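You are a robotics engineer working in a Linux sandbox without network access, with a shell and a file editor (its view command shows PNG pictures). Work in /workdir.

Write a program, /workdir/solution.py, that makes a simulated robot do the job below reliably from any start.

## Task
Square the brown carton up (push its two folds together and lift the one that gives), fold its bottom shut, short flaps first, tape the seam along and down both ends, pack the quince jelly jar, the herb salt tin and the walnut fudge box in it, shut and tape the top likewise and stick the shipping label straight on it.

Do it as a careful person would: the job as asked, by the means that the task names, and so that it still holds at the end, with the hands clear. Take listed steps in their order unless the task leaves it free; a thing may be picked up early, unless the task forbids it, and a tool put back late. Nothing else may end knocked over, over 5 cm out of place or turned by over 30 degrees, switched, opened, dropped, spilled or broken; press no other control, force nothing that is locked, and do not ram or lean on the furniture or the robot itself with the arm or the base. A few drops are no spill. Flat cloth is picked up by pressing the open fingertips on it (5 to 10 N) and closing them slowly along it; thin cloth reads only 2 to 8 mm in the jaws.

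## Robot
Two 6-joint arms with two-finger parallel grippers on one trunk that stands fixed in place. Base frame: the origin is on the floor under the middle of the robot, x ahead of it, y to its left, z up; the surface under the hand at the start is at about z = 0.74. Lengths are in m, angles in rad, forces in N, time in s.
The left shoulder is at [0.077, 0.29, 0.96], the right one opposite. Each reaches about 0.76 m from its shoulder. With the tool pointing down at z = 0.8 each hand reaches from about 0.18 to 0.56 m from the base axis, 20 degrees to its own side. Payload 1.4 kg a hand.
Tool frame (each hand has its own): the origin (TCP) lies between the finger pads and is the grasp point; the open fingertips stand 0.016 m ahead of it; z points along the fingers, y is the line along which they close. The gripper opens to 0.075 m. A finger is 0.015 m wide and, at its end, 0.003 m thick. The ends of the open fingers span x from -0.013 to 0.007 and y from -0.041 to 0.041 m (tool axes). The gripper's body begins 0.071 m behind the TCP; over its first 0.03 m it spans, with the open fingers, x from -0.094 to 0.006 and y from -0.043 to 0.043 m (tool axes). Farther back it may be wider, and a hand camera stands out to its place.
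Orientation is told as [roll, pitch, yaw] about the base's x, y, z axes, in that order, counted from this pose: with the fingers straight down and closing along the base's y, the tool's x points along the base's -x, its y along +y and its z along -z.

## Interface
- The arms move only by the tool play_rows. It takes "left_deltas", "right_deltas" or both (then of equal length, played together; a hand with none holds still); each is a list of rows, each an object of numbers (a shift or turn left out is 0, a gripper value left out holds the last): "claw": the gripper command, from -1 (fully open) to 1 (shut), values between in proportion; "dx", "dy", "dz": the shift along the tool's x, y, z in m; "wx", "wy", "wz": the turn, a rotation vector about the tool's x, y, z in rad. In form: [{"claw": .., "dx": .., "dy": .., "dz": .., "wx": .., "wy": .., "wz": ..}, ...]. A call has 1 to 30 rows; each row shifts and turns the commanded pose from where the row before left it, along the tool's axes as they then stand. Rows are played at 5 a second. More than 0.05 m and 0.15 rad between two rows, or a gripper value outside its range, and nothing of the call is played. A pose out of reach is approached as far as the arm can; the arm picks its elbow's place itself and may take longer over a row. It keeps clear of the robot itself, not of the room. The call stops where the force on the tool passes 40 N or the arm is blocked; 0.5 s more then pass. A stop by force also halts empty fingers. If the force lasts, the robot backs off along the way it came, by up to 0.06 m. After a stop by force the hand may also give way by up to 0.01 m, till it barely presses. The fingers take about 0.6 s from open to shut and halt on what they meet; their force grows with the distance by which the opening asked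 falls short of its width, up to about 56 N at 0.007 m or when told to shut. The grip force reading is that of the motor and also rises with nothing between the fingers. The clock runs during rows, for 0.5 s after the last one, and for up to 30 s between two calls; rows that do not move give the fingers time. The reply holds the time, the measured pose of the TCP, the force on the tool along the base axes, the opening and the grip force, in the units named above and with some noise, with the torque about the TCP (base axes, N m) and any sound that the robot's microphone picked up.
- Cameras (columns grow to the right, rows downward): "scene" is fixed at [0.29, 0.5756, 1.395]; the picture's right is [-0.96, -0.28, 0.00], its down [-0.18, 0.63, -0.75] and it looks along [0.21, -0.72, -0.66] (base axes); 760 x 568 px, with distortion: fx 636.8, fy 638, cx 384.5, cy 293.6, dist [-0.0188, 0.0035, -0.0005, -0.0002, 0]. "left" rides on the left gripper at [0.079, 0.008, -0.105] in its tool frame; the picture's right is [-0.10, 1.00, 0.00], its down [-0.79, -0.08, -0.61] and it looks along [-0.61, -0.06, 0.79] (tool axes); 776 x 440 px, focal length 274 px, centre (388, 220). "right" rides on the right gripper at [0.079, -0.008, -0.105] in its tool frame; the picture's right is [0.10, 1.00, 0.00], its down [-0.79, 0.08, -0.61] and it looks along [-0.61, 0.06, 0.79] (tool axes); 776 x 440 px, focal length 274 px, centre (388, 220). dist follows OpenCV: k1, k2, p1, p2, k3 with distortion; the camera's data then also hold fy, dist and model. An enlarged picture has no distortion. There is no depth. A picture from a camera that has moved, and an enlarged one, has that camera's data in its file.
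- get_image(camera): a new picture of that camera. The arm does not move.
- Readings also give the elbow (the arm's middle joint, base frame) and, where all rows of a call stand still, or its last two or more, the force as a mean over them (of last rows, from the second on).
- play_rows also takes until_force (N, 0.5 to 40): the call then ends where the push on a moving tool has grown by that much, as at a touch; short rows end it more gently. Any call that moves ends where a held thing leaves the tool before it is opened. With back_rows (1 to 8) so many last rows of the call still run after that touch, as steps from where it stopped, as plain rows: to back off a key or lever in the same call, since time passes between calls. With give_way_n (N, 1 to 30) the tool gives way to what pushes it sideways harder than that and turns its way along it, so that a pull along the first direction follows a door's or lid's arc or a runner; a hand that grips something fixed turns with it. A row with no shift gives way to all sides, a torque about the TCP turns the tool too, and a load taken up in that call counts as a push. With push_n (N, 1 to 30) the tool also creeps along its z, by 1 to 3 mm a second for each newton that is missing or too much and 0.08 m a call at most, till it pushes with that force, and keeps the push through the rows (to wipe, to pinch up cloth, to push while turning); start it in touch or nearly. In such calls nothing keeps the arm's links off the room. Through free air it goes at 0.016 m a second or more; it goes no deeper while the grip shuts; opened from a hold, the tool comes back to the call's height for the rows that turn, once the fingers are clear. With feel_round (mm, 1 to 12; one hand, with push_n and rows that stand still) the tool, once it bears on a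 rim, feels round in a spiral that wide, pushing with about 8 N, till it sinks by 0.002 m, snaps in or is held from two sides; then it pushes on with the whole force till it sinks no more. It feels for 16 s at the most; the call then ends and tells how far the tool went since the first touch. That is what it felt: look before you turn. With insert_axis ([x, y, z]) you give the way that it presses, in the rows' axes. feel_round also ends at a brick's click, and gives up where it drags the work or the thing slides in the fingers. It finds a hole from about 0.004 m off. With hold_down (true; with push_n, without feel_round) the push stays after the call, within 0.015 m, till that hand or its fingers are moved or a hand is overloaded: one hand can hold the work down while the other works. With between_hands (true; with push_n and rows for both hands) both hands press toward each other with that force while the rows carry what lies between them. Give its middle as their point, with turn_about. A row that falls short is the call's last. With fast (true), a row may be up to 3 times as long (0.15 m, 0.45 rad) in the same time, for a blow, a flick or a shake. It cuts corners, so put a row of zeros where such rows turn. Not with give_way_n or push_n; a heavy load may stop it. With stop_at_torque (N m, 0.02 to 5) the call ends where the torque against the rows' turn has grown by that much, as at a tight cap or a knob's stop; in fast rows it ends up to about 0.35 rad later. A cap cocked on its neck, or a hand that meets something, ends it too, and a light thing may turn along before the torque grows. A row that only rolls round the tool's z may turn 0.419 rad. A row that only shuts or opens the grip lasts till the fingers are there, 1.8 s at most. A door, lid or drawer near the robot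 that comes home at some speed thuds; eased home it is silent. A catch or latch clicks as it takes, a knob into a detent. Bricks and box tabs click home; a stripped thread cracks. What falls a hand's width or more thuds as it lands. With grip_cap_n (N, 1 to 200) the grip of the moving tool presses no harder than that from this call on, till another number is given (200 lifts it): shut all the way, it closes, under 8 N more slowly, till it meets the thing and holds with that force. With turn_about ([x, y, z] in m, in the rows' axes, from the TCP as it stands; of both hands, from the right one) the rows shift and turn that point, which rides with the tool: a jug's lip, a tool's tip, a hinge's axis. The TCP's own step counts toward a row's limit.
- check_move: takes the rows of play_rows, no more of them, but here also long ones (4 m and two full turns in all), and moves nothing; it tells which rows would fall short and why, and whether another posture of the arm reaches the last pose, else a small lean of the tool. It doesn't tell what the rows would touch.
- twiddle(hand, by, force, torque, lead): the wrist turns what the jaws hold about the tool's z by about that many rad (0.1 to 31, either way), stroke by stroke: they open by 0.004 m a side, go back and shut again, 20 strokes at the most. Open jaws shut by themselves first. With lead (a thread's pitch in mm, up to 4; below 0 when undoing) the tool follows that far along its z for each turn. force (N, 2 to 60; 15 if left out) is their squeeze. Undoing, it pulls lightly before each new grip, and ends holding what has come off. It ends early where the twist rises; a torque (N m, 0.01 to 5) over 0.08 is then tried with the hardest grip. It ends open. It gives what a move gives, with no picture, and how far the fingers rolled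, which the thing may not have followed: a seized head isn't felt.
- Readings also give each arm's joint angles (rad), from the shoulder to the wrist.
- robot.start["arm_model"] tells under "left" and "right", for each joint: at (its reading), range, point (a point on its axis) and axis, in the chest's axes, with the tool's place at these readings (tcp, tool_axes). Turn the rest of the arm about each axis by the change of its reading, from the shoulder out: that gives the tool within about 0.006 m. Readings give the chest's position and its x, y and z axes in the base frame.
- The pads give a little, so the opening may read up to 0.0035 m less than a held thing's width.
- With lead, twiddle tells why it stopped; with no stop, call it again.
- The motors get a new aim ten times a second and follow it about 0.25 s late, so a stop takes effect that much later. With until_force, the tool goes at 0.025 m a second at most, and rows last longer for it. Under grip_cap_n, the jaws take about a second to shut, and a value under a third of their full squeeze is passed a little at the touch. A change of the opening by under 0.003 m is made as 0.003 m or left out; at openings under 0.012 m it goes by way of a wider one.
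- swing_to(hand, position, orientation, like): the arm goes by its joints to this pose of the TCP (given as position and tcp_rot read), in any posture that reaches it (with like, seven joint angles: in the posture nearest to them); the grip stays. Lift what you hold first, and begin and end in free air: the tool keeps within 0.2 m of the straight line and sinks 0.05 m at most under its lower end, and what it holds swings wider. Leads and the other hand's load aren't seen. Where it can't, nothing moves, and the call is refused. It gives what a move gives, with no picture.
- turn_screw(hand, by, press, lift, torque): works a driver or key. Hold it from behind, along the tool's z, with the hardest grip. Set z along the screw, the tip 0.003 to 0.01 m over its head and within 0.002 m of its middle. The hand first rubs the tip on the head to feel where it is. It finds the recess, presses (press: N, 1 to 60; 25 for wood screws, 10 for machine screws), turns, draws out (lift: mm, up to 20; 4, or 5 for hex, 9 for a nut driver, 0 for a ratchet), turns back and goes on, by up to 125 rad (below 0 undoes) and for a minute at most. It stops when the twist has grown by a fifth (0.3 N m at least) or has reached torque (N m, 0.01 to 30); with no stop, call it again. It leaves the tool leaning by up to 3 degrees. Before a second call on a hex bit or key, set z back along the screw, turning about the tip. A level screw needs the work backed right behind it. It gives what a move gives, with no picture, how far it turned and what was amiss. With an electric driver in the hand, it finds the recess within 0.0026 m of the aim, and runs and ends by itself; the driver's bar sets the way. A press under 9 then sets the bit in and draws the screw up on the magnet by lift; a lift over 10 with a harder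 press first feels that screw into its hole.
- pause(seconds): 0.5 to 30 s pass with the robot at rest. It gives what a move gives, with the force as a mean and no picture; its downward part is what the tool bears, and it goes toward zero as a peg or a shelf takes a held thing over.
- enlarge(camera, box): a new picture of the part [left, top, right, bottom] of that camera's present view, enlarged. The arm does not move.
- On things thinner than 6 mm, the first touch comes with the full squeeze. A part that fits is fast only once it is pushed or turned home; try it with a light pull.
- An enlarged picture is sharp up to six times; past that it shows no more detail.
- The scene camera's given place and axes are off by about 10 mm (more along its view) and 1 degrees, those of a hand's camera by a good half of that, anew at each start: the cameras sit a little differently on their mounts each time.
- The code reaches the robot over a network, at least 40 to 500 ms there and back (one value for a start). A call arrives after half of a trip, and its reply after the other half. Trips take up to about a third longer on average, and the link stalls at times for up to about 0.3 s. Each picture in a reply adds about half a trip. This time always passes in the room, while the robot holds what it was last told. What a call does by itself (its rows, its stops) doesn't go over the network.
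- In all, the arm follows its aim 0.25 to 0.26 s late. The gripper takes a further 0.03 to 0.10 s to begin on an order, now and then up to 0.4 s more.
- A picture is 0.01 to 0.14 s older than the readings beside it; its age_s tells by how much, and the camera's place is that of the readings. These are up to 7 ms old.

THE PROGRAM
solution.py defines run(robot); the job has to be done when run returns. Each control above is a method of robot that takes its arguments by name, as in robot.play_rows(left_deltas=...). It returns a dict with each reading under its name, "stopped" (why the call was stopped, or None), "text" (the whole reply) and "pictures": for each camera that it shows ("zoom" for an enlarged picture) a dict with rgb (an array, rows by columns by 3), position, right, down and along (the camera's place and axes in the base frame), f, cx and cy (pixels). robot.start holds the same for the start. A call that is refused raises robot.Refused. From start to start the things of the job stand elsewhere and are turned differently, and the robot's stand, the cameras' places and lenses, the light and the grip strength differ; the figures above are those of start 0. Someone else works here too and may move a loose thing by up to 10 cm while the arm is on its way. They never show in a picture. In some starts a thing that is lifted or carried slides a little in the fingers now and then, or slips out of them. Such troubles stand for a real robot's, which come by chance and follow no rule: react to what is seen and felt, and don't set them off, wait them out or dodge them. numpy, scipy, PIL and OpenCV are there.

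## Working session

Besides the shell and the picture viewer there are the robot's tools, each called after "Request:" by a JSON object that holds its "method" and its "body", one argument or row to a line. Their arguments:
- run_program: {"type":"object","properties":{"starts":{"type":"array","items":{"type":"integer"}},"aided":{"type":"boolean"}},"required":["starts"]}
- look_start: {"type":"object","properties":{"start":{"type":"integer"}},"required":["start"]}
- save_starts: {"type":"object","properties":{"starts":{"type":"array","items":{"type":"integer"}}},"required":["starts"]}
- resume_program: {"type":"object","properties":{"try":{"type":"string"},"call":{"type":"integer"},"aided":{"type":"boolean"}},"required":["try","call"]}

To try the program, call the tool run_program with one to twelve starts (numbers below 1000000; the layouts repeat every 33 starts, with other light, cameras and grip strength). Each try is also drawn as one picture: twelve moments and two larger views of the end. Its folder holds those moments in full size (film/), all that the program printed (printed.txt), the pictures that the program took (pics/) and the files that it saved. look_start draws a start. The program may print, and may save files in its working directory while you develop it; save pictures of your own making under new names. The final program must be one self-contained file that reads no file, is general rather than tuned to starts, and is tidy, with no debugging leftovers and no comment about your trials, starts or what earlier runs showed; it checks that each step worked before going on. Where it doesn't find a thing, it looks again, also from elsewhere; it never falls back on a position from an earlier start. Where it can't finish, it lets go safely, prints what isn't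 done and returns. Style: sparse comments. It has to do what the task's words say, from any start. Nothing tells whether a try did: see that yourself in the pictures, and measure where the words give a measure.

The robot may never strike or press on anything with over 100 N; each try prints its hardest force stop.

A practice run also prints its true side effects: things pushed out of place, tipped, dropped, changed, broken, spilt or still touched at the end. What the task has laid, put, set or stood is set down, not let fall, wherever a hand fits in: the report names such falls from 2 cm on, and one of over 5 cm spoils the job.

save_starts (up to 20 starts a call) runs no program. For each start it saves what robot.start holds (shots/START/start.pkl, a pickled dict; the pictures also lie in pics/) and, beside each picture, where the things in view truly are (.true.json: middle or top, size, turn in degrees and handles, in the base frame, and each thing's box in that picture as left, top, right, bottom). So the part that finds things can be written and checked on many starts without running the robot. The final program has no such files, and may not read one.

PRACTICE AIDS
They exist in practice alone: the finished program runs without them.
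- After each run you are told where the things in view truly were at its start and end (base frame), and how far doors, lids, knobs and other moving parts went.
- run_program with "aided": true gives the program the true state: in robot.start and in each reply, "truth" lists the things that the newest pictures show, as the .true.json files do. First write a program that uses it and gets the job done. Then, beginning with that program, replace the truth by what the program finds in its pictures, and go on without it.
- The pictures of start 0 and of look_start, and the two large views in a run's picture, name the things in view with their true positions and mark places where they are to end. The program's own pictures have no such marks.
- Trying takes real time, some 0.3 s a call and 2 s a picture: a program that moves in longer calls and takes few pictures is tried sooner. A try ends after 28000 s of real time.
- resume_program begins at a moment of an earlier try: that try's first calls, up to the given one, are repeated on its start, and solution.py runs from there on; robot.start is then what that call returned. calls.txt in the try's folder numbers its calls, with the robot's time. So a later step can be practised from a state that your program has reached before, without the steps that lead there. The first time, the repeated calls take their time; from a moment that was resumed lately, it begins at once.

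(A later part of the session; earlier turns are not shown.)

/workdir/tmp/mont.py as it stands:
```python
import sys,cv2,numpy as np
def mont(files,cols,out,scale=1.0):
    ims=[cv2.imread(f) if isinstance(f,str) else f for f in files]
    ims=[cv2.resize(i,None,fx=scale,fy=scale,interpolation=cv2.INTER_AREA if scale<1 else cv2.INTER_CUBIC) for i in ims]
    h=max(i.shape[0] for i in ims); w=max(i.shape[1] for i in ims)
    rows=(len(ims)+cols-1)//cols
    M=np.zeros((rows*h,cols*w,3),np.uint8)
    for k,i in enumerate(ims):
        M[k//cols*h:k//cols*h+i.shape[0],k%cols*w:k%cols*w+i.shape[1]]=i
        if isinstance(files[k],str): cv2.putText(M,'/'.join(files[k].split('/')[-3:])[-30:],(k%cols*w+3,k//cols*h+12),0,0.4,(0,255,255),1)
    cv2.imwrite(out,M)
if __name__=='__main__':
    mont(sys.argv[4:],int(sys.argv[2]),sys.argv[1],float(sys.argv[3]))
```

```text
truly, at the start (base frame, m): brown carton middle [0.427, -0.097, 0.742], turned -85.0 degrees; quince jelly jar middle [0.446, 0.132, 0.777], turned -101.0 degrees; brown carton inside top [0.38, -0.101, 0.816], turned -85.0 degrees; herb salt tin middle [0.439, 0.212, 0.77], turned -90.0 degrees; walnut fudge box middle [0.337, 0.16, 0.758], turned 11.0 degrees; shipping label middle [0.553, 0.185, 0.815], turned -118.0 degrees; brown carton front bottom flap middle [0.337, -0.105, 0.742], turned to 0.0 degrees (shut 90.0, open 0.0); brown carton left bottom flap middle [0.338, -0.072, 0.748], turned to 0.0 degrees (shut 90.0, open 0.0); brown carton back bottom flap middle [0.35, -0.25, 0.751], turned to 0.0 degrees (shut 90.0, open 0.0); brown carton left wall middle [0.424, -0.065, 0.748], turned to 2.0 degrees (shut 90.0, open 0.0); brown carton back wall middle [0.44, -0.242, 0.751], turned to 178.0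 degrees (shut 90.0, open 0.0); label stand middle [0.579, 0.171, 0.777], turned -118.0 degrees; brown carton left top flap middle [0.51, -0.057, 0.748], turned to 0.0 degrees (shut 90.0, open 0.0); brown carton front top flap middle [0.516, -0.089, 0.742], turned to 0.0 degrees (shut 90.0, open 0.0); brown carton back top flap middle [0.529, -0.234, 0.751], turned to 0.0 degrees (shut 90.0, open 0.0)
truly, at the end (base frame, m): brown carton middle [0.432, -0.251, 0.795], turned 131.0 degrees; walnut fudge box middle [0.514, -0.179, 0.765], turned 132.0 degrees; shipping label middle [0.51, -0.18, 0.85], turned -142.0 degrees; brown carton front top flap middle [0.46, -0.227, 0.848], turned to 90.2 degrees (shut 90.0, open 0.0); brown carton right top flap middle [0.442, -0.148, 0.844], turned to 89.9 degrees (shut 90.0, open 0.0); brown carton right wall middle [0.417, -0.121, 0.795], turned to 89.0 degrees (shut 90.0, open 0.0); brown carton back top flap middle [0.515, -0.176, 0.848], turned to 90.3 degrees (shut 90.0, open 0.0); brown carton right bottom flap middle [0.442, -0.148, 0.745], turned to 89.7 degrees (shut 90.0, open 0.0); brown carton left wall middle [0.558, -0.281, 0.795], turned to 89.0 degrees (shut 90.0, open 0.0); brown carton back wall middle [0.543, -0.151, 0.795], turned to 91.0 degrees (shut 90.0, open 0.0)
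truly, parts that move: brown carton front bottom flap turns from 90 (shut) to 0 (open) degrees: 0 at the start, -20.1 to 90.3 on the way, 90 at the end; brown carton left bottom flap turns from 90 (shut) to 0 (open) degrees: 0 at the start, 0 to 142 on the way, 89.7 at the end; brown carton back bottom flap turns from 90 (shut) to 0 (open) degrees: 0 at the start, -15.4 to 90.3 on the way, 90 at the end; brown carton left wall turns from 90 (shut) to 0 (open) degrees: 2 at the start, 2 to 135 on the way, 89 at the end; brown carton back wall turns from 90 (shut) to 0 (open) degrees: 178 at the start, 45 to 178 on the way, 91 at the end; brown carton left top flap turns from 90 (shut) to 0 (open) degrees: 0 at the start, -1.4 to 140.1 on the way, 89.9 at the end; brown carton front top flap turns from 90 (shut) to 0 (open) degrees: 0 at the start, -1 to 90.3 on the way, 90.2 at the end; brown carton back top flap turns from 90 (shut) to 0 (open) degrees: 0 at the start, -0.4 to 90.3 on the way, 90.3 at the end
The carton is packed, taped and labelled.

start 252: the program ran to its end; ended at 1024 s after 599 calls; force stops 0; side effects: none; picture: runs/108_start252/film.png
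truly, at the start (base frame, m): brown carton middle [0.419, -0.021, 0.742], turned -63.0 degrees; quince jelly jar middle [0.451, 0.168, 0.777], turned -97.0 degrees; brown carton inside top [0.377, -0.043, 0.816], turned -63.0 degrees; herb salt tin middle [0.447, 0.287, 0.77], turned -112.0 degrees; walnut fudge box middle [0.327, 0.249, 0.758], turned -121.0 degrees; shipping label middle [0.565, 0.207, 0.815], turned -87.0 degrees; brown carton left bottom flap middle [0.328, -0.032, 0.748], turned to 0.0 degrees (shut 90.0, open 0.0); brown carton front bottom flap middle [0.339, -0.063, 0.742], turned to 0.0 degrees (shut 90.0, open 0.0); brown carton left wall middle [0.404, 0.008, 0.748], turned to 2.0 degrees (shut 90.0, open 0.0); brown carton back bottom flap middle [0.406, -0.191, 0.751], turned to 0.0 degrees (shut 90.0, open 0.0); brown carton left top flap middle [0.481, 0.048, 0.748], turned to 0.0 degrees (shut 90.0, open 0.0); label stand middle [0.594, 0.208, 0.777], turned -87.0 degrees; brown carton right bottom flap middle [0.424, -0.218, 0.744], turned to -0.0 degrees (shut 90.0, open 0.0); brown carton back wall middle [0.486, -0.15, 0.751], turned to 178.0 degrees (shut 90.0, open 0.0); brown carton front top flap middle [0.499, 0.02, 0.742], turned to 0.0 degrees (shut 90.0, open 0.0); brown carton right wall middle [0.501, -0.179, 0.744], turned to 2.0 degrees (shut 90.0, open 0.0)
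truly, at the end (base frame, m): brown carton middle [0.497, -0.199, 0.795], turned 148.0 degrees; shipping label middle [0.55, -0.108, 0.85], turned -124.0 degrees; brown carton right top flap middle [0.477, -0.097, 0.844], turned to 90.0 degrees (shut 90.0, open 0.0); brown carton front top flap middle [0.517, -0.167, 0.848], turned to 90.2 degrees (shut 90.0, open 0.0); brown carton right wall middle [0.445, -0.077, 0.795], turned to 88.3 degrees (shut 90.0, open 0.0); red tape gun middle [0.45, -0.346, 0.769], turned 9.0 degrees; brown carton back top flap middle [0.554, -0.102, 0.848], turned to 90.3 degrees (shut 90.0, open 0.0); brown carton left top flap middle [0.594, -0.173, 0.844], turned to 90.0 degrees (shut 90.0, open 0.0)
truly, parts that move: brown carton left bottom flap turns from 90 (shut) to 0 (open) degrees: 0 at the start, -0.3 to 143.7 on the way, 89.7 at the end; brown carton front bottom flap turns from 90 (shut) to 0 (open) degrees: 0 at the start, -18.9 to 90.3 on the way, 90 at the end; brown carton left wall turns from 90 (shut) to 0 (open) degrees: 2 at the start, 2 to 135 on the way, 88.3 at the end; brown carton back bottom flap turns from 90 (shut) to 0 (open) degrees: 0 at the start, -16.4 to 90.3 on the way, 90 at the end; brown carton left top flap turns from 90 (shut) to 0 (open) degrees: 0 at the start, -1.4 to 146.4 on the way, 90 at the end; brown carton right bottom flap turns from 90 (shut) to 0 (open) degrees: -0 at the start, -0 to 140.5 on the way, 89.7 at the end; brown carton back wall turns from 90 (shut) to 0 (open) degrees: 178 at the start, 45 to 178 on the way, 91.7 at the end; brown carton front top flap turns from 90 (shut) to 0 (open) degrees: 0 at the start, -2.4 to 90.3 on the way, 90.2 at the end
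The carton is packed, taped and labelled.

start 253: the program ran to its end; ended at 949 s after 590 calls; force stops 0; side effects: none; picture: runs/108_start253/film.png
truly, at the start (base frame, m): brown carton middle [0.478, -0.128, 0.742], turned -61.0 degrees; quince jelly jar middle [0.492, 0.051, 0.777], turned -103.0 degrees; brown carton inside top [0.436, -0.151, 0.816], turned -61.0 degrees; herb salt tin middle [0.483, 0.14, 0.77], turned -105.0 degrees; walnut fudge box middle [0.384, 0.078, 0.758], turned 113.0 degrees; shipping label middle [0.612, 0.091, 0.815], turned -119.0 degrees; brown carton left bottom flap middle [0.386, -0.141, 0.748], turned to 0.0 degrees (shut 90.0, open 0.0); brown carton front bottom flap middle [0.399, -0.171, 0.742], turned to 0.0 degrees (shut 90.0, open 0.0); brown carton left wall middle [0.462, -0.1, 0.748], turned to 2.0 degrees (shut 90.0, open 0.0); brown carton back bottom flap middle [0.468, -0.299, 0.751], turned to 0.0 degrees (shut 90.0, open 0.0); brown carton left top flap middle [0.538, -0.059, 0.748], turned to 0.0 degrees (shut 90.0, open 0.0); brown carton right bottom flap middle [0.487, -0.326, 0.744], turned to -0.0 degrees (shut 90.0, open 0.0); brown carton back wall middle [0.547, -0.256, 0.751], turned to 178.0 degrees (shut 90.0, open 0.0); brown carton front top flap middle [0.557, -0.085, 0.742], turned to 0.0 degrees (shut 90.0, open 0.0); brown carton right wall middle [0.563, -0.285, 0.744], turned to 2.0 degrees (shut 90.0, open 0.0); label stand middle [0.637, 0.077, 0.777], turned -119.0 degrees
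truly, at the end (base frame, m): brown carton middle [0.435, -0.255, 0.795], turned 133.0 degrees; shipping label middle [0.508, -0.179, 0.85], turned -138.0 degrees; brown carton front top flap middle [0.462, -0.229, 0.848], turned to 90.2 degrees (shut 90.0, open 0.0); brown carton right top flap middle [0.441, -0.151, 0.844], turned to 90.0 degrees (shut 90.0, open 0.0); brown carton right wall middle [0.415, -0.124, 0.795], turned to 88.3 degrees (shut 90.0, open 0.0); brown carton back top flap middle [0.514, -0.175, 0.848], turned to 90.3 degrees (shut 90.0, open 0.0); brown carton left top flap middle [0.535, -0.254, 0.844], turned to 90.0 degrees (shut 90.0, open 0.0); brown carton front bottom flap middle [0.462, -0.229, 0.742], turned to 90.0 degrees (shut 90.0, open 0.0); brown carton back wall middle [0.541, -0.15, 0.795], turned to 91.7 degrees (shut 90.0, open 0.0); brown carton left wall middle [0.561, -0.28, 0.795], turned to 88.3 degrees (shut 90.0, open 0.0)
truly, parts that move: brown carton left bottom flap turns from 90 (shut) to 0 (open) degrees: 0 at the start, -0.1 to 144.6 on the way, 89.7 at the end; brown carton front bottom flap turns from 90 (shut) to 0 (open) degrees: 0 at the start, -19.8 to 90.1 on the way, 90 at the end; brown carton left wall turns from 90 (shut) to 0 (open) degrees: 2 at the start, 2 to 135 on the way, 88.3 at the end; brown carton back bottom flap turns from 90 (shut) to 0 (open) degrees: 0 at the start, -15.4 to 90.4 on the way, 90 at the end; brown carton left top flap turns from 90 (shut) to 0 (open) degrees: 0 at the start, -1.2 to 146.3 on the way, 90 at the end; brown carton right bottom flap turns from 90 (shut) to 0 (open) degrees: -0 at the start, -0 to 145.7 on the way, 89.7 at the end; brown carton back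 wall turns from 90 (shut) to 0 (open) degrees: 178 at the start, 45 to 178 on the way, 91.7 at the end; brown carton front top flap turns from 90 (shut) to 0 (open) degrees: 0 at the start, -0.1 to 90.3 on the way, 90.2 at the end
The carton is packed, taped and labelled.

start 254: the program ran to its end; ended at 995 s after 601 calls; force stops 0; side effects: none; picture: runs/108_start254/film.png
truly, at the start (base frame, m): brown carton middle [0.543, -0.111, 0.742], turned -108.0 degrees; quince jelly jar middle [0.519, 0.063, 0.777], turned -106.0 degrees; brown carton inside top [0.498, -0.096, 0.816], turned -108.0 degrees; herb salt tin middle [0.54, 0.164, 0.77], turned -62.0 degrees; walnut fudge box middle [0.432, 0.134, 0.758], turned -95.0 degrees; shipping label middle [0.681, 0.127, 0.815], turned -122.0 degrees; brown carton back bottom flap middle [0.413, -0.22, 0.751], turned to 0.0 degrees (shut 90.0, open 0.0); brown carton right bottom flap middle [0.406, -0.253, 0.744], turned to -0.0 degrees (shut 90.0, open 0.0); brown carton front bottom flap middle [0.458, -0.083, 0.742], turned to 0.0 degrees (shut 90.0, open 0.0); brown carton left bottom flap middle [0.471, -0.053, 0.748], turned to 0.0 degrees (shut 90.0, open 0.0); brown carton back wall middle [0.498, -0.248, 0.751], turned to 178.0 degrees (shut 90.0, open 0.0); brown carton left wall middle [0.553, -0.08, 0.748], turned to 2.0 degrees (shut 90.0, open 0.0); brown carton back top flap middle [0.584, -0.276, 0.751], turned to 0.0 degrees (shut 90.0, open 0.0); brown carton front top flap middle [0.629, -0.139, 0.742], turned to 0.0 degrees (shut 90.0, open 0.0); brown carton left top flap middle [0.635, -0.106, 0.748], turned to 0.0 degrees (shut 90.0, open 0.0)
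truly, at the end (base frame, m): brown carton middle [0.434, -0.251, 0.795], turned 133.0 degrees; shipping label middle [0.511, -0.178, 0.85], turned -137.0 degrees; brown carton front top flap middle [0.461, -0.226, 0.848], turned to 90.2 degrees (shut 90.0, open 0.0); brown carton right top flap middle [0.44, -0.148, 0.844], turned to 89.9 degrees (shut 90.0, open 0.0); brown carton right wall middle [0.414, -0.121, 0.795], turned to 89.0 degrees (shut 90.0, open 0.0); brown carton back top flap middle [0.514, -0.173, 0.848], turned to 90.3 degrees (shut 90.0, open 0.0); brown carton left top flap middle [0.535, -0.251, 0.844], turned to 89.9 degrees (shut 90.0, open 0.0); brown carton right bottom flap middle [0.44, -0.148, 0.745], turned to 89.7 degrees (shut 90.0, open 0.0); brown carton left wall middle [0.561, -0.277, 0.795], turned to 89.0 degrees (shut 90.0, open 0.0); brown carton back wall middle [0.541, -0.148, 0.795], turned to 91.0 degrees (shut 90.0, open 0.0)
truly, parts that move: brown carton back bottom flap turns from 90 (shut) to 0 (open) degrees: 0 at the start, -16.9 to 90.4 on the way, 90 at the end; brown carton right bottom flap turns from 90 (shut) to 0 (open) degrees: -0 at the start, -0.1 to 145.5 on the way, 89.7 at the end; brown carton front bottom flap turns from 90 (shut) to 0 (open) degrees: 0 at the start, -18.4 to 90.3 on the way, 90 at the end; brown carton left bottom flap turns from 90 (shut) to 0 (open) degrees: 0 at the start, 0 to 143 on the way, 89.7 at the end; brown carton back wall turns from 90 (shut) to 0 (open) degrees: 178 at the start, 45 to 178 on the way, 91 at the end; brown carton left wall turns from 90 (shut) to 0 (open) degrees: 2 at the start, 2 to 135 on the way, 89 at the end; brown carton back top flap turns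 from 90 (shut) to 0 (open) degrees: 0 at the start, -0.9 to 90.3 on the way, 90.3 at the end; brown carton front top flap turns from 90 (shut) to 0 (open) degrees: 0 at the start, -1.3 to 90.4 on the way, 90.2 at the end
The carton is packed, taped and labelled.

start 255: the program ran to its end; ended at 235 s after 123 calls; force stops 0; side effects: parcel gun was pushed out of place; picture: runs/108_start255/film.png
truly, at the start (base frame, m): brown carton middle [0.422, -0.152, 0.742], turned -168.0 degrees; quince jelly jar middle [0.589, 0.059, 0.777], turned -100.0 degrees; brown carton inside top [0.412, -0.106, 0.816], turned -168.0 degrees; herb salt tin middle [0.676, 0.151, 0.77], turned -144.0 degrees; walnut fudge box middle [0.57, 0.179, 0.758], turned -122.0 degrees; shipping label middle [0.685, -0.024, 0.815], turned -156.0 degrees; brown carton back wall middle [0.281, -0.183, 0.751], turned to 178.0 degrees (shut 90.0, open 0.0); brown carton back bottom flap middle [0.261, -0.094, 0.751], turned to 0.0 degrees (shut 90.0, open 0.0); brown carton right bottom flap middle [0.23, -0.105, 0.744], turned to 0.0 degrees (shut 90.0, open 0.0); brown carton back top flap middle [0.3, -0.271, 0.751], turned to 0.1 degrees (shut 90.0, open 0.0); brown carton front bottom flap middle [0.403, -0.064, 0.742], turned to 0.0 degrees (shut 90.0, open 0.0); brown carton left bottom flap middle [0.436, -0.061, 0.749], turned to 0.0 degrees (shut 90.0, open 0.0); brown carton left wall middle [0.454, -0.145, 0.749], turned to 2.0 degrees (shut 90.0, open 0.0); brown carton front top flap middle [0.441, -0.24, 0.742], turned to 0.1 degrees (shut 90.0, open 0.0); brown carton left top flap middle [0.472, -0.229, 0.749], turned to 0.0 degrees (shut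 90.0, open 0.0); red tape gun middle [0.295, -0.372, 0.769], turned -51.0 degrees
truly, at the end (base frame, m): brown carton middle [0.422, -0.152, 0.742], turned -168.0 degrees; quince jelly jar middle [0.589, 0.059, 0.777], turned -100.0 degrees; brown carton inside top [0.412, -0.106, 0.816], turned -168.0 degrees; herb salt tin middle [0.676, 0.151, 0.77], turned -144.0 degrees; walnut fudge box middle [0.57, 0.179, 0.758], turned -122.0 degrees; shipping label middle [0.685, -0.024, 0.815], turned -156.0 degrees; brown carton back top flap middle [0.3, -0.271, 0.751], turned to 0.2 degrees (shut 90.0, open 0.0); brown carton back wall middle [0.281, -0.183, 0.751], turned to 178.0 degrees (shut 90.0, open 0.0); red tape gun middle [0.26, -0.439, 0.769], turned -2.0 degrees; brown carton back bottom flap middle [0.262, -0.094, 0.751], turned to 0.0 degrees (shut 90.0, open 0.0); brown carton right bottom flap middle [0.23, -0.105, 0.744], turned to 0.0 degrees (shut 90.0, open 0.0); brown carton front top flap middle [0.441, -0.24, 0.742], turned to 0.1 degrees (shut 90.0, open 0.0); brown carton left top flap middle [0.472, -0.229, 0.748], turned to 0.0 degrees (shut 90.0, open 0.0); brown carton left wall middle [0.454, -0.145, 0.748], turned to 2.0 degrees (shut 90.0, open 0.0); brown carton front bottom flap middle [0.403, -0.064, 0.742], turned to 0.0 degrees (shut 90.0, open 0.0); brown carton left bottom flap middle [0.436, -0.061, 0.748], turned to 0.0 degrees (shut 90.0, open 0.0)
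truly, parts that move: brown carton back wall turns from 90 (shut) to 0 (open) degrees: 178 at the start, 178 to 178 on the way, 178 at the end; brown carton back bottom flap turns from 90 (shut) to 0 (open) degrees: 0 at the start, 0 to 0 on the way, 0 at the end; brown carton right bottom flap turns from 90 (shut) to 0 (open) degrees: 0 at the start, 0 to 0 on the way, 0 at the end; brown carton back top flap turns from 90 (shut) to 0 (open) degrees: 0.1 at the start, 0.1 to 0.2 on the way, 0.2 at the end; brown carton front bottom flap turns from 90 (shut) to 0 (open) degrees: 0 at the start, 0 to 0 on the way, 0 at the end; brown carton left bottom flap turns from 90 (shut) to 0 (open) degrees: 0 at the start, 0 to 0 on the way, 0 at the end; brown carton left wall turns from 90 (shut) to 0 (open) degrees: 2 at the start, 2 to 2 on the way, 2 at the end; brown carton front top flap turns from 90 (shut) to 0 (open) degrees: 0.1 at the start, 0.1 to 0.1 on the way, 0.1 at the end
Starting afresh, since the flat carton lies out of reach.
Starting afresh, since the flat carton lies out of reach.
Starting afresh, since the flat carton lies out of reach.
Starting afresh, since the flat carton lies out of reach.
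Starting afresh, since the flat carton lies out of reach.
Stopped, since the flat carton lies out of reach. Not done: lay the tape gun ready, square the carton up, fold the bottom shut, tape the bottom, turn the carton over, pack the goods, fold the top shut, tape the top, stick the label on, put the tape gun back.

start 256: the program ran to its end; ended at 1108 s after 683 calls; force stops 1, the hardest at 40 N; side effects: none; picture: runs/108_start256/film.png
truly, at the start (base frame, m): brown carton middle [0.446, -0.051, 0.742], turned -60.0 degrees; quince jelly jar middle [0.437, 0.116, 0.777], turned -108.0 degrees; brown carton inside top [0.405, -0.075, 0.816], turned -60.0 degrees; herb salt tin middle [0.44, 0.205, 0.77], turned -112.0 degrees; walnut fudge box middle [0.332, 0.191, 0.758], turned -96.0 degrees; shipping label middle [0.598, 0.132, 0.815], turned -53.0 degrees; brown carton left bottom flap middle [0.355, -0.066, 0.748], turned to 0.0 degrees (shut 90.0, open 0.0); brown carton front bottom flap middle [0.368, -0.096, 0.742], turned to 0.0 degrees (shut 90.0, open 0.0); brown carton left wall middle [0.429, -0.023, 0.748], turned to 2.0 degrees (shut 90.0, open 0.0); brown carton back bottom flap middle [0.441, -0.221, 0.751], turned to 0.0 degrees (shut 90.0, open 0.0); brown carton left top flap middle [0.504, 0.021, 0.748], turned to 0.0 degrees (shut 90.0, open 0.0); brown carton back wall middle [0.519, -0.176, 0.751], turned to 178.0 degrees (shut 90.0, open 0.0); brown carton front top flap middle [0.524, -0.005, 0.742], turned to 0.0 degrees (shut 90.0, open 0.0); label stand middle [0.622, 0.15, 0.777], turned -53.0 degrees; brown carton back top flap middle [0.597, -0.13, 0.751], turned to 0.0 degrees (shut 90.0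, open 0.0)
truly, at the end (base frame, m): brown carton middle [0.431, -0.252, 0.795], turned 131.0 degrees; shipping label middle [0.509, -0.173, 0.85], turned -138.0 degrees; brown carton front top flap middle [0.459, -0.227, 0.848], turned to 90.2 degrees (shut 90.0, open 0.0); brown carton right top flap middle [0.44, -0.148, 0.844], turned to 89.9 degrees (shut 90.0, open 0.0); brown carton right wall middle [0.415, -0.121, 0.795], turned to 88.5 degrees (shut 90.0, open 0.0); brown carton back top flap middle [0.512, -0.175, 0.848], turned to 90.1 degrees (shut 90.0, open 0.0); brown carton left top flap middle [0.531, -0.254, 0.844], turned to 89.9 degrees (shut 90.0, open 0.0); brown carton left wall middle [0.556, -0.281, 0.795], turned to 88.5 degrees (shut 90.0, open 0.0); brown carton back wall middle [0.54, -0.151, 0.795], turned to 91.5 degrees (shut 90.0, open 0.0)
truly, parts that move: brown carton left bottom flap turns from 90 (shut) to 0 (open) degrees: 0 at the start, 0 to 141.9 on the way, 89.7 at the end; brown carton front bottom flap turns from 90 (shut) to 0 (open) degrees: 0 at the start, -17.2 to 90 on the way, 90 at the end; brown carton left wall turns from 90 (shut) to 0 (open) degrees: 2 at the start, 2 to 135 on the way, 88.5 at the end; brown carton back bottom flap turns from 90 (shut) to 0 (open) degrees: 0 at the start, -16.8 to 90.4 on the way, 90 at the end; brown carton left top flap turns from 90 (shut) to 0 (open) degrees: 0 at the start, -1.5 to 144.7 on the way, 89.9 at the end; brown carton back wall turns from 90 (shut) to 0 (open) degrees: 178 at the start, 45 to 178 on the way, 91.5 at the end; brown carton front top flap turns from 90 (shut) to 0 (open) degrees: 0 at the start, -4.1 to 90.4 on the way, 90.2 at the end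; brown carton back top flap turns from 90 (shut) to 0 (open) degrees: 0 at the start, -0.5 to 90.1 on the way, 90.1 at the end
Starting afresh, since the arm was stopped (stopped in row 8 (left hand): the force on the tool passed its limit at 40 N (the readings are from after the stop); the commanded pose is now the measured one).
Starting afresh, since the arm was stopped (stopped in row 6 (right hand): the held thing left the tool; the commanded pose is now the measured one).
The carton is packed, taped and labelled.
```

```bash
cd /workdir; ls runs/108_start245 runs/108_start245/film; ls runs/108_start245/pics | wc -l; ls runs/108_start245/pics | tail -8; python -c "
from PIL import Image
print(Image.open('runs/108_start245/film.png').size)
import glob
for f in sorted(glob.glob('runs/108_start245/film/*')): print(f, Image.open(f).size)"
```

```text
runs/108_start245:
calls.txt
film
film.png
pics
printed.txt
solution.py

runs/108_start245/film:
00_0s.png
01_43s.png
02_69s.png
03_140s.png
04_195s.png
05_244s.png
06_337s.png
07_425s.png
08_593s.png
09_812s.png
10_901s.png
11_1028s.png
344
646_left.json
646_left.png
647_right.json
647_right.png
649_right.json
649_right.png
660_right.json
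660_right.png
(1280, 1000)
runs/108_start245/film/00_0s.png (640, 400)
runs/108_start245/film/01_43s.png (640, 400)
runs/108_start245/film/02_69s.png (640, 400)
runs/108_start245/film/03_140s.png (640, 400)
runs/108_start245/film/04_195s.png (640, 400)
runs/108_start245/film/05_244s.png (640, 400)
runs/108_start245/film/06_337s.png (640, 400)
runs/108_start245/film/07_425s.png (640, 400)
runs/108_start245/film/08_593s.png (640, 400)
runs/108_start245/film/09_812s.png (640, 400)
runs/108_start245/film/10_901s.png (640, 400)
runs/108_start245/film/11_1028s.png (640, 400)
```

View /workdir/runs/108_start245/film.png

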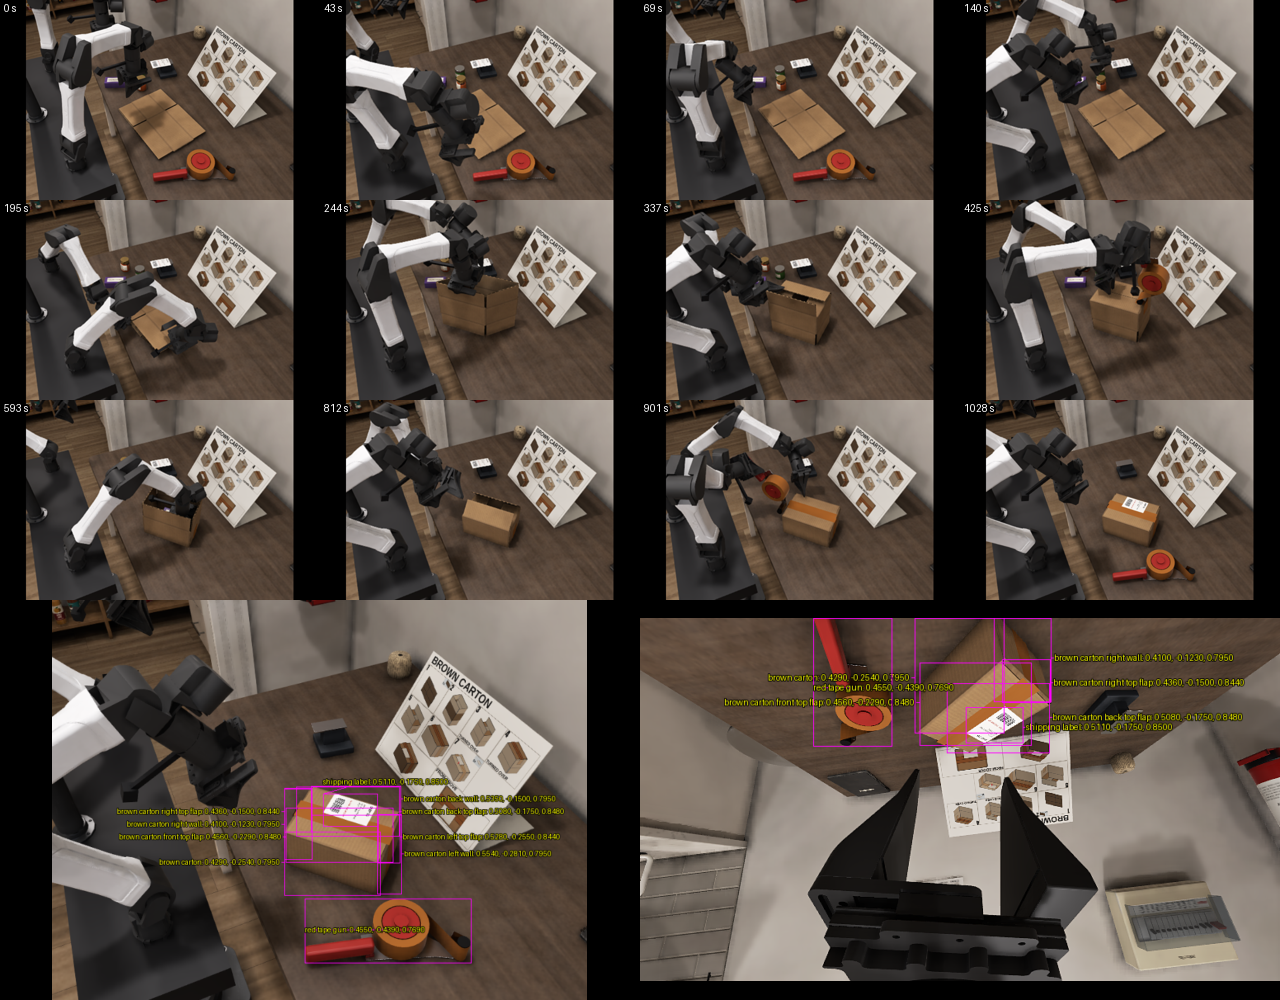

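```bash
cd /workdir; python tmp/mont.py tmp/m.png 3 0.8 $(for s in 245 246 247 248 249 250 251 252 253 254 255 256; do ls runs/108_start$s/film/11_*; done); cat tmp/t41.py
```

```text
import sys,glob; sys.path.insert(0,'/workdir/dev')
from lab import *
import lab
rows=[]; 
for run in sorted(glob.glob(sys.argv[1])):
    out=[]; ims=[]
    for f in sorted(glob.glob(run+'/tape_*_6_*.pkl')):
        views,F,lengths,c=pickle.load(open(f,'rb'))
        way=1 if lengths[0]<-.01 else -1
        d=np.arange(2,80,1)/1000; L=way*(d-.025)
        along,across=np.meshgrid(L,(-.055,.055,-.008,0,.008)); P=apply(F,np.stack([along,across,0*along],-1)); best=None
        for v in views:
            k=unit(v.eye-F[:3,3])@F[:3,2]
            if k>.3:
                red=v.read(v.tinted((1,0,0),1),P); r=np.nanmean(red[2:],0)-np.fmin(*red[:2])
                if np.isfinite(r).mean()>.9:
                    s=np.nancumsum(r-np.nanmedian(r[8:25])/2); q=k/v.pixel_size(F[:3,3])
                    if best is None or q>best[0]: best=(q,d[s.argmax()]*1000,v.camera[0],np.nanmedian(r[8:25]))
        out.append(f"{f.split('_')[2]}{'near' if way>0 else 'far'}:"+(f'{best[1]:.0f}{best[2]}' if best and best[3]>.12 else '?'))
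    print(run[-8:],*out)
```

View /workdir/tmp/m.png

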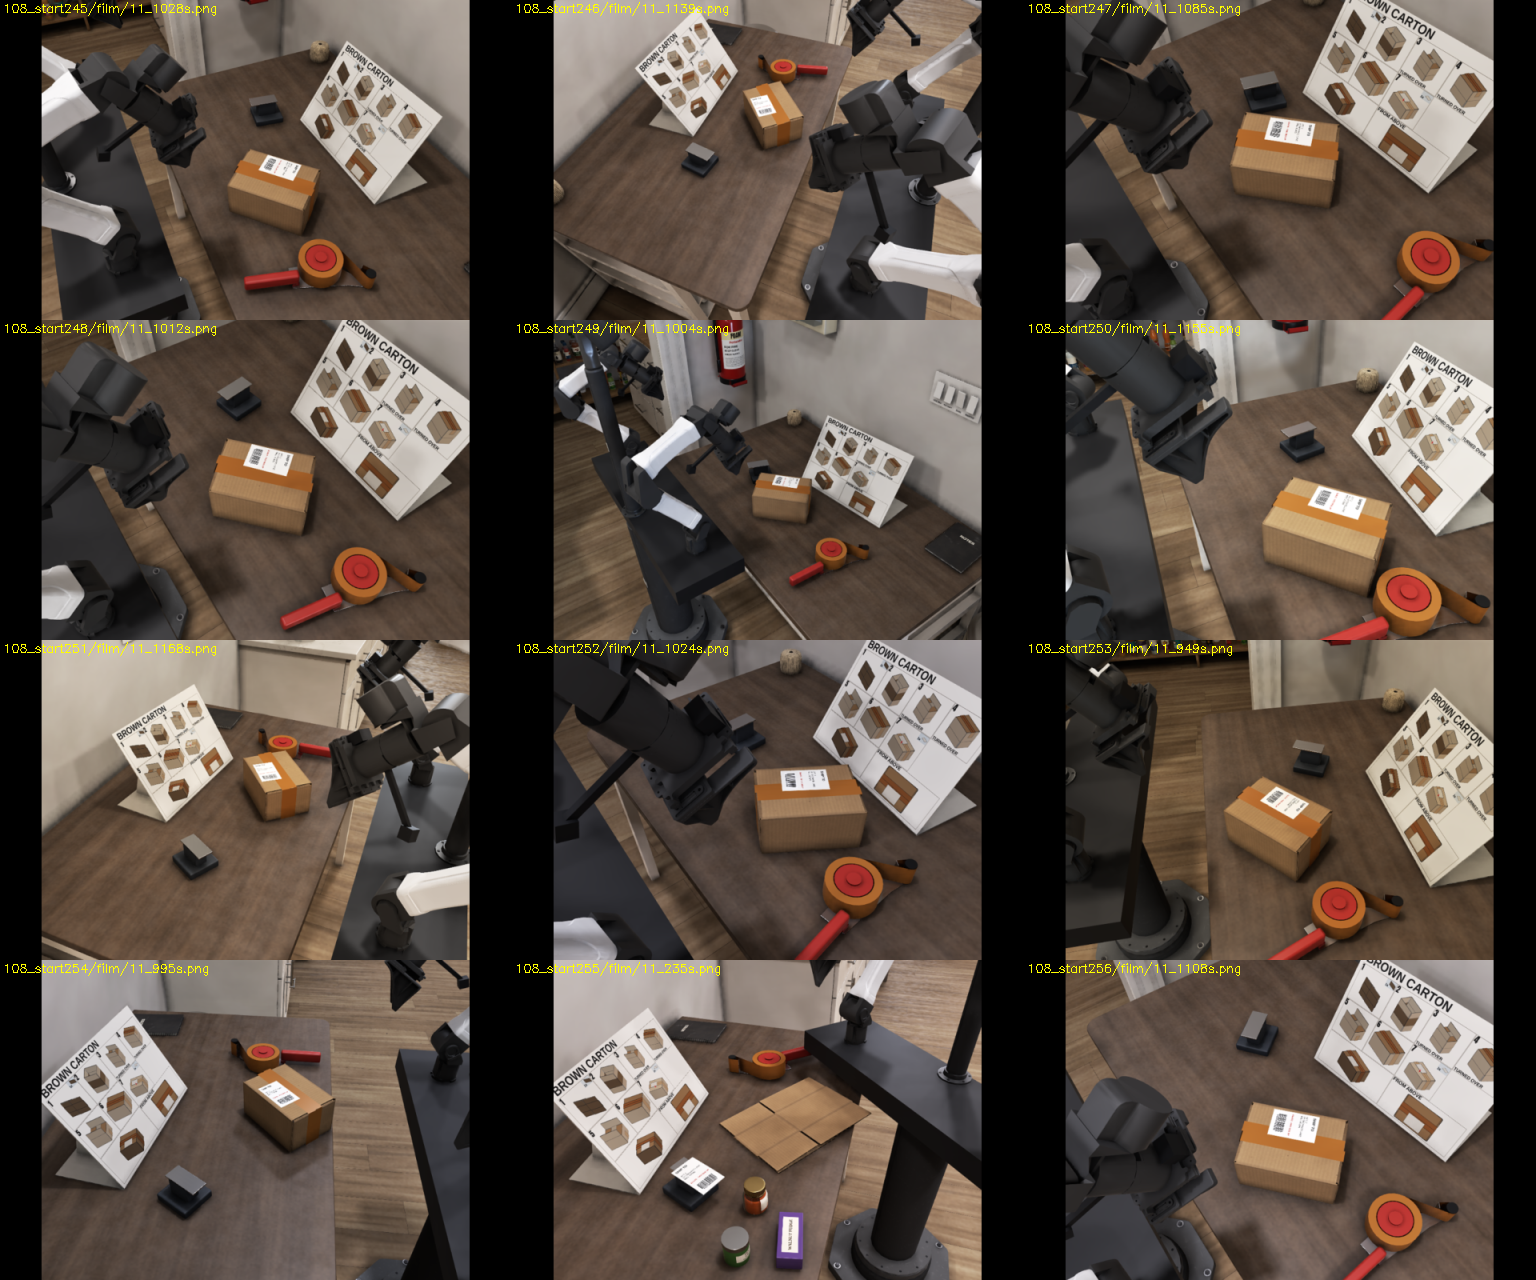

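```bash
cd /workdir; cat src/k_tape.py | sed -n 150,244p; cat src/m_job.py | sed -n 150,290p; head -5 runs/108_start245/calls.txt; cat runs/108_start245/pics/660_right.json
```

```text
    rig.press(left=-EZ * 15)


def tape_cover(views, F, lengths):
    """How much of a stretch along the frame's x is seen to be redder than the card beside it; nan if out of sight."""
    along, across = np.meshgrid(lengths, (-.055, .055, -.008, .008))
    P, rises = apply(F, np.stack([along, across, 0 * along], -1)), []
    for view in views:
        if unit(view.eye - F[:3, 3]) @ F[:3, 2] > 0.3:
            red = view.read(view.tinted((1, 0, 0), 1), P)
            red[red < 0.12] = np.nan  # grey: glare, or an arm
            rises.append(red[2:] - np.fmin(*red[:2]))
    rises = np.ma.masked_invalid(rises).max(0) if rises else None
    return np.nan if rises is None or rises.count() < 0.7 * rises.size else (rises > 0.12).mean()


def taped(rig):
    """Whether tape is seen all along the seam and down both ends."""
    lid = rig.see_carton(rig.carton).lid()
    views = rig.glance(rig.carton.points())
    for hand, way, lengths in (('right', 0, np.arange(-.1, .101, .01)), ('right', -1, np.arange(-.005, .0151, .004)),
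                               ('left', 1, np.arange(-.015, .0051, .004))):
        F = lid @ pose(ry(way * np.pi / 2), [way * (LONG / 2 + CARD), 0, -.025 * abs(way)])
        for aside in (0, .5, -.5):
            if not tape_cover(views, F, lengths) >= 0.8:
                views += rig.visit(hand, F[:3, 3], aside * F[:3, 1] - F[:3, 2] - 0.7 * EZ, 0.26)
        rig.debug_tape(views, F, lengths)
        if tape_cover(views, F, lengths) < 0.8:
            return False
    return True


def slid(H, x):
    """A hold on the tape gun, once that has shifted by x[:2] and turned by x[2] between the jaws."""
    return shift([-x[0], 0, -x[1]]) @ H @ pose(ry(x[2]))


def see_hold(rig, H, x=None):
    """How the tape gun has slid from the hold H, by the hand's camera; x is what that showed last, if it has looked.

    The picture hardly tells a turn from a shift across the handle, so the first is taken while the gun lies flat.
    """
    def gun(x):
        return T @ inv(slid(H, x)) @ shift(EY * x[3])

    arm, width = rig['right'], rig['right'].held_width
    x, spread = (np.zeros(4), (.05, .05, 1e-6, .05)) if x is None else (x, (.05, 1e-6, .6, .05))
    arm.carry()
    views, T = [rig.view('right')], arm.now()
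    y = fit(views, lambda x: gun_face(gun(x)), x, np.multiply(spread, 0.2))[0]
    y, share, _ = fit(views, lambda x: gun_ring(gun(x)), y, spread, (.004, .003, .003, .002, .002))
    firm = share > 0.5 and (np.abs(y) < [.015, .012, .12, .01]).all() and abs(arm.width - width) < 0.0004
    rig.debug_hold(views[0], T, H, y, share, width)
    note_hold(arm, 'gun', slid(H, y if firm else x))
    arm.point = apply(inv(arm.held[1]), ROLLER)
    need(firm, 'the tape gun does not sit right in the fingers')
    return y


def tape(rig):
    """Shuts the long flaps and runs one strip up the far wall, along the seam and down the near wall."""
    if backhand_merit(rig, rig.places['gun']) < 0.15:
        stage_gun(rig)
    lid = rig.carton.lid()
    lid = hold_shut(rig, gun_sweep(rig, lid, BACKHAND, FAR_HALF[[1, 6, 9, -1]])).lid()
    H = take(rig, 'right', 'gun', BACKHAND[None])
    x = see_hold(rig, H)
    lift_up(rig, 'right')
    x = see_hold(rig, H, x)
    rig.travel(right=lid @ gun_at(*FAR_HALF[0, :3]) @ slid(H, x))
    rig.settle('right')
    x = see_hold(rig, H, x)
    rig.press(left=-EZ * 17)
    rig.mark('ready%d' % rig.carton.upright())
    lay_strip(rig, lid, slid(H, x))


def lay_strip(rig, lid, H):
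    rig.sounds.clear()
    roll_on(rig, lid, H, FAR_HALF[:7])
    need('rip' in rig.sounds, 'the tape does not catch on the wall')
    roll_on(rig, lid, H, FAR_HALF[6:])
    hold_aside(rig, lid, H)
    roll_on(rig, lid, H, NEAR_HALF[:-1])
    whole = 'snap' not in rig.sounds
    roll_on(rig, lid, H, NEAR_HALF[-2:])
    cut_tape(rig, lid, H)
    rig.debug('cut')
    rig.press(left=0 * EZ)
    rig.move(left=raised(rig['left'].aim, 0.02) @ shift(-EZ * 0.02), step=0.012)
    rig.debug('lifted')
    rig.travel(left=REST['left'])
    rig.debug('left gone')
    put_down(rig, 'right', rig.places['gun'])
    need(taped(rig) and whole, 'the tape does not run all the way')
                put_down(rig, hand, rig.places[arm.held[0]])
            rig.travel(**{hand: REST[hand]})
    for name, hand in dropped.items():
        with suppress(Failed):
            rig.see(name, hand, closely=True)
    if any(arm.lost_load() for arm in rig.arms.values()):
        let_be(rig)


def persist(rig, action, done=None, tries=5):
    """Repeats an action till its aim is seen to be reached, or it runs through; a hitch means a fresh start."""
    reason = 'it does not come out as it should'
    for _ in range(tries):
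        if done and done(rig.carton):
            return
        try:
            rig.expect()
            action(rig)
            if not done:
                return
        except Failed as hitch:
            reason = str(hitch)
            rig.debug('HITCH ' + reason)
            print(f'Starting afresh, since {reason}.')
            let_be(rig)
            rig.see_carton(rig.carton, *rig.outcomes)
    need(done and done(rig.carton), reason)


def lay_flat_open(rig):
    flat = flat_goal(rig)
    sliding = sum(gap(flat, rig.carton.frame)) > 0.001
    make_room(rig, flat, sliding)
    if sliding:
        slide_flat(rig, flat)
    open_up(rig)


def square(rig):
    def on_end(c):
        return abs(c.frame[2, 1]) > 0.7

    def next_step(rig):
        c = rig.carton
        if on_end(c) and at_spot(c, SPOT[False], 0.045, 30):
            square_up(rig)
        elif on_end(c):
            shift_carton(rig, SPOT[False])
        elif c.angle > rad(33):
            stand_up(rig)
            rig.mark('stood')
        else:
            lay_flat_open(rig)
            rig.mark('half')

    persist(rig, next_step, lambda c: on_end(c) and rad(85) < c.angle < rad(99), 16)


def straighten(rig, spot, *leeway):
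    """Brings the carton to a spot, or as near to it as it will go."""
    with suppress(Failed):
        persist(rig, lambda rig: shift_carton(rig, spot), lambda c: at_spot(c, spot, *leeway), 3)


def in_place(action):
    """The action, done after the carton has been brought back to its spot, if it has strayed and is still open."""
    def prepared(rig):
        place = SPOT[rig.carton.upright()], 0.022, 7
        if bend_of(rig.carton, FRONT) < 70 and not at_spot(rig.carton, *place):
            straighten(rig, *place)
            rig.travel(**REST)
        action(rig)
    return prepared


def shut(rig):
    def fold(rig):
        straighten(rig, *([SPOT[True]] if upright else [SQUARED, 0.022, 9]))
        if not fold_short_flaps(rig) and upright:
            splay(rig, FRONT)
            splay(rig, BACK)

    upright = rig.carton.upright()
    persist(rig, fold, lambda c: min(bend_of(c, flap) for flap in SHORTS) > 60)
    rig.mark('short%d' % upright)
    straighten(rig, SPOT[upright])
    persist(rig, in_place(bend_front_flap))
    persist(rig, in_place(bend_back_flap))


def seal(rig):
    try:
        persist(rig, in_place(tape))
    except Failed:
        if not (min(bend_of(rig.carton, flap) for flap in (FRONT, BACK)) > 85 and taped(rig)):
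            raise


def pack(rig):
    straighten(rig, SPOT[True])
    for name in STOWAGE:
        persist(rig, lambda rig: stow(rig, name), lambda c: name not in rig.places)


def label(rig):
    persist(rig, stick_label)
    check_label(rig)


def finish(rig):
    persist(rig, return_gun, lambda c: (np.array(gap(rig.places['gun'], rig.home)) < [0.03, 0.3]).all())
    rig.travel(**REST)


STEPS = [('look round', lambda rig: rig.survey()),
         ('lay the tape gun ready', lambda rig: persist(rig, stage_gun)),
         ('square the carton up', square),
         ('fold the bottom shut', shut),
         ('tape the bottom', seal),
         ('turn the carton over', lambda rig: persist(rig, turn_over, lambda c: turned_over(rig))),
         ('pack the goods', pack),
         ('fold the top shut', shut),
         ('tape the top', seal),
         ('stick the label on', label),
         ('put the tape gun back', finish)]


def run(robot):
    rig = Job(robot)
    for k, (_, step) in enumerate(STEPS):
        try:
            step(rig)
        except Exception as trouble:
            left = [name for name, _ in STEPS[k:]]
            with suppress(Exception):
                let_be(rig)
                finish(rig)
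                left.pop()
            print(f'Stopped, since {trouble}. Not done: {", ".join(left) or "nothing"}.')
            return
    print('The carton is packed, taped and labelled.')
1 0.1 s enlarge
2 3.4 s play_rows
3 7.0 s play_rows
4 7.1 s get_image
5 11.1 s play_rows
{"position": [0.3075, -0.4181, 0.9186], "right": [0.2085, 0.9754, -0.0716], "down": [0.6694, -0.089, 0.7376], "along": [0.713, -0.2017, -0.6715], "f": 273.9, "cx": 388.0, "cy": 220.0, "age_s": 0.038}
```

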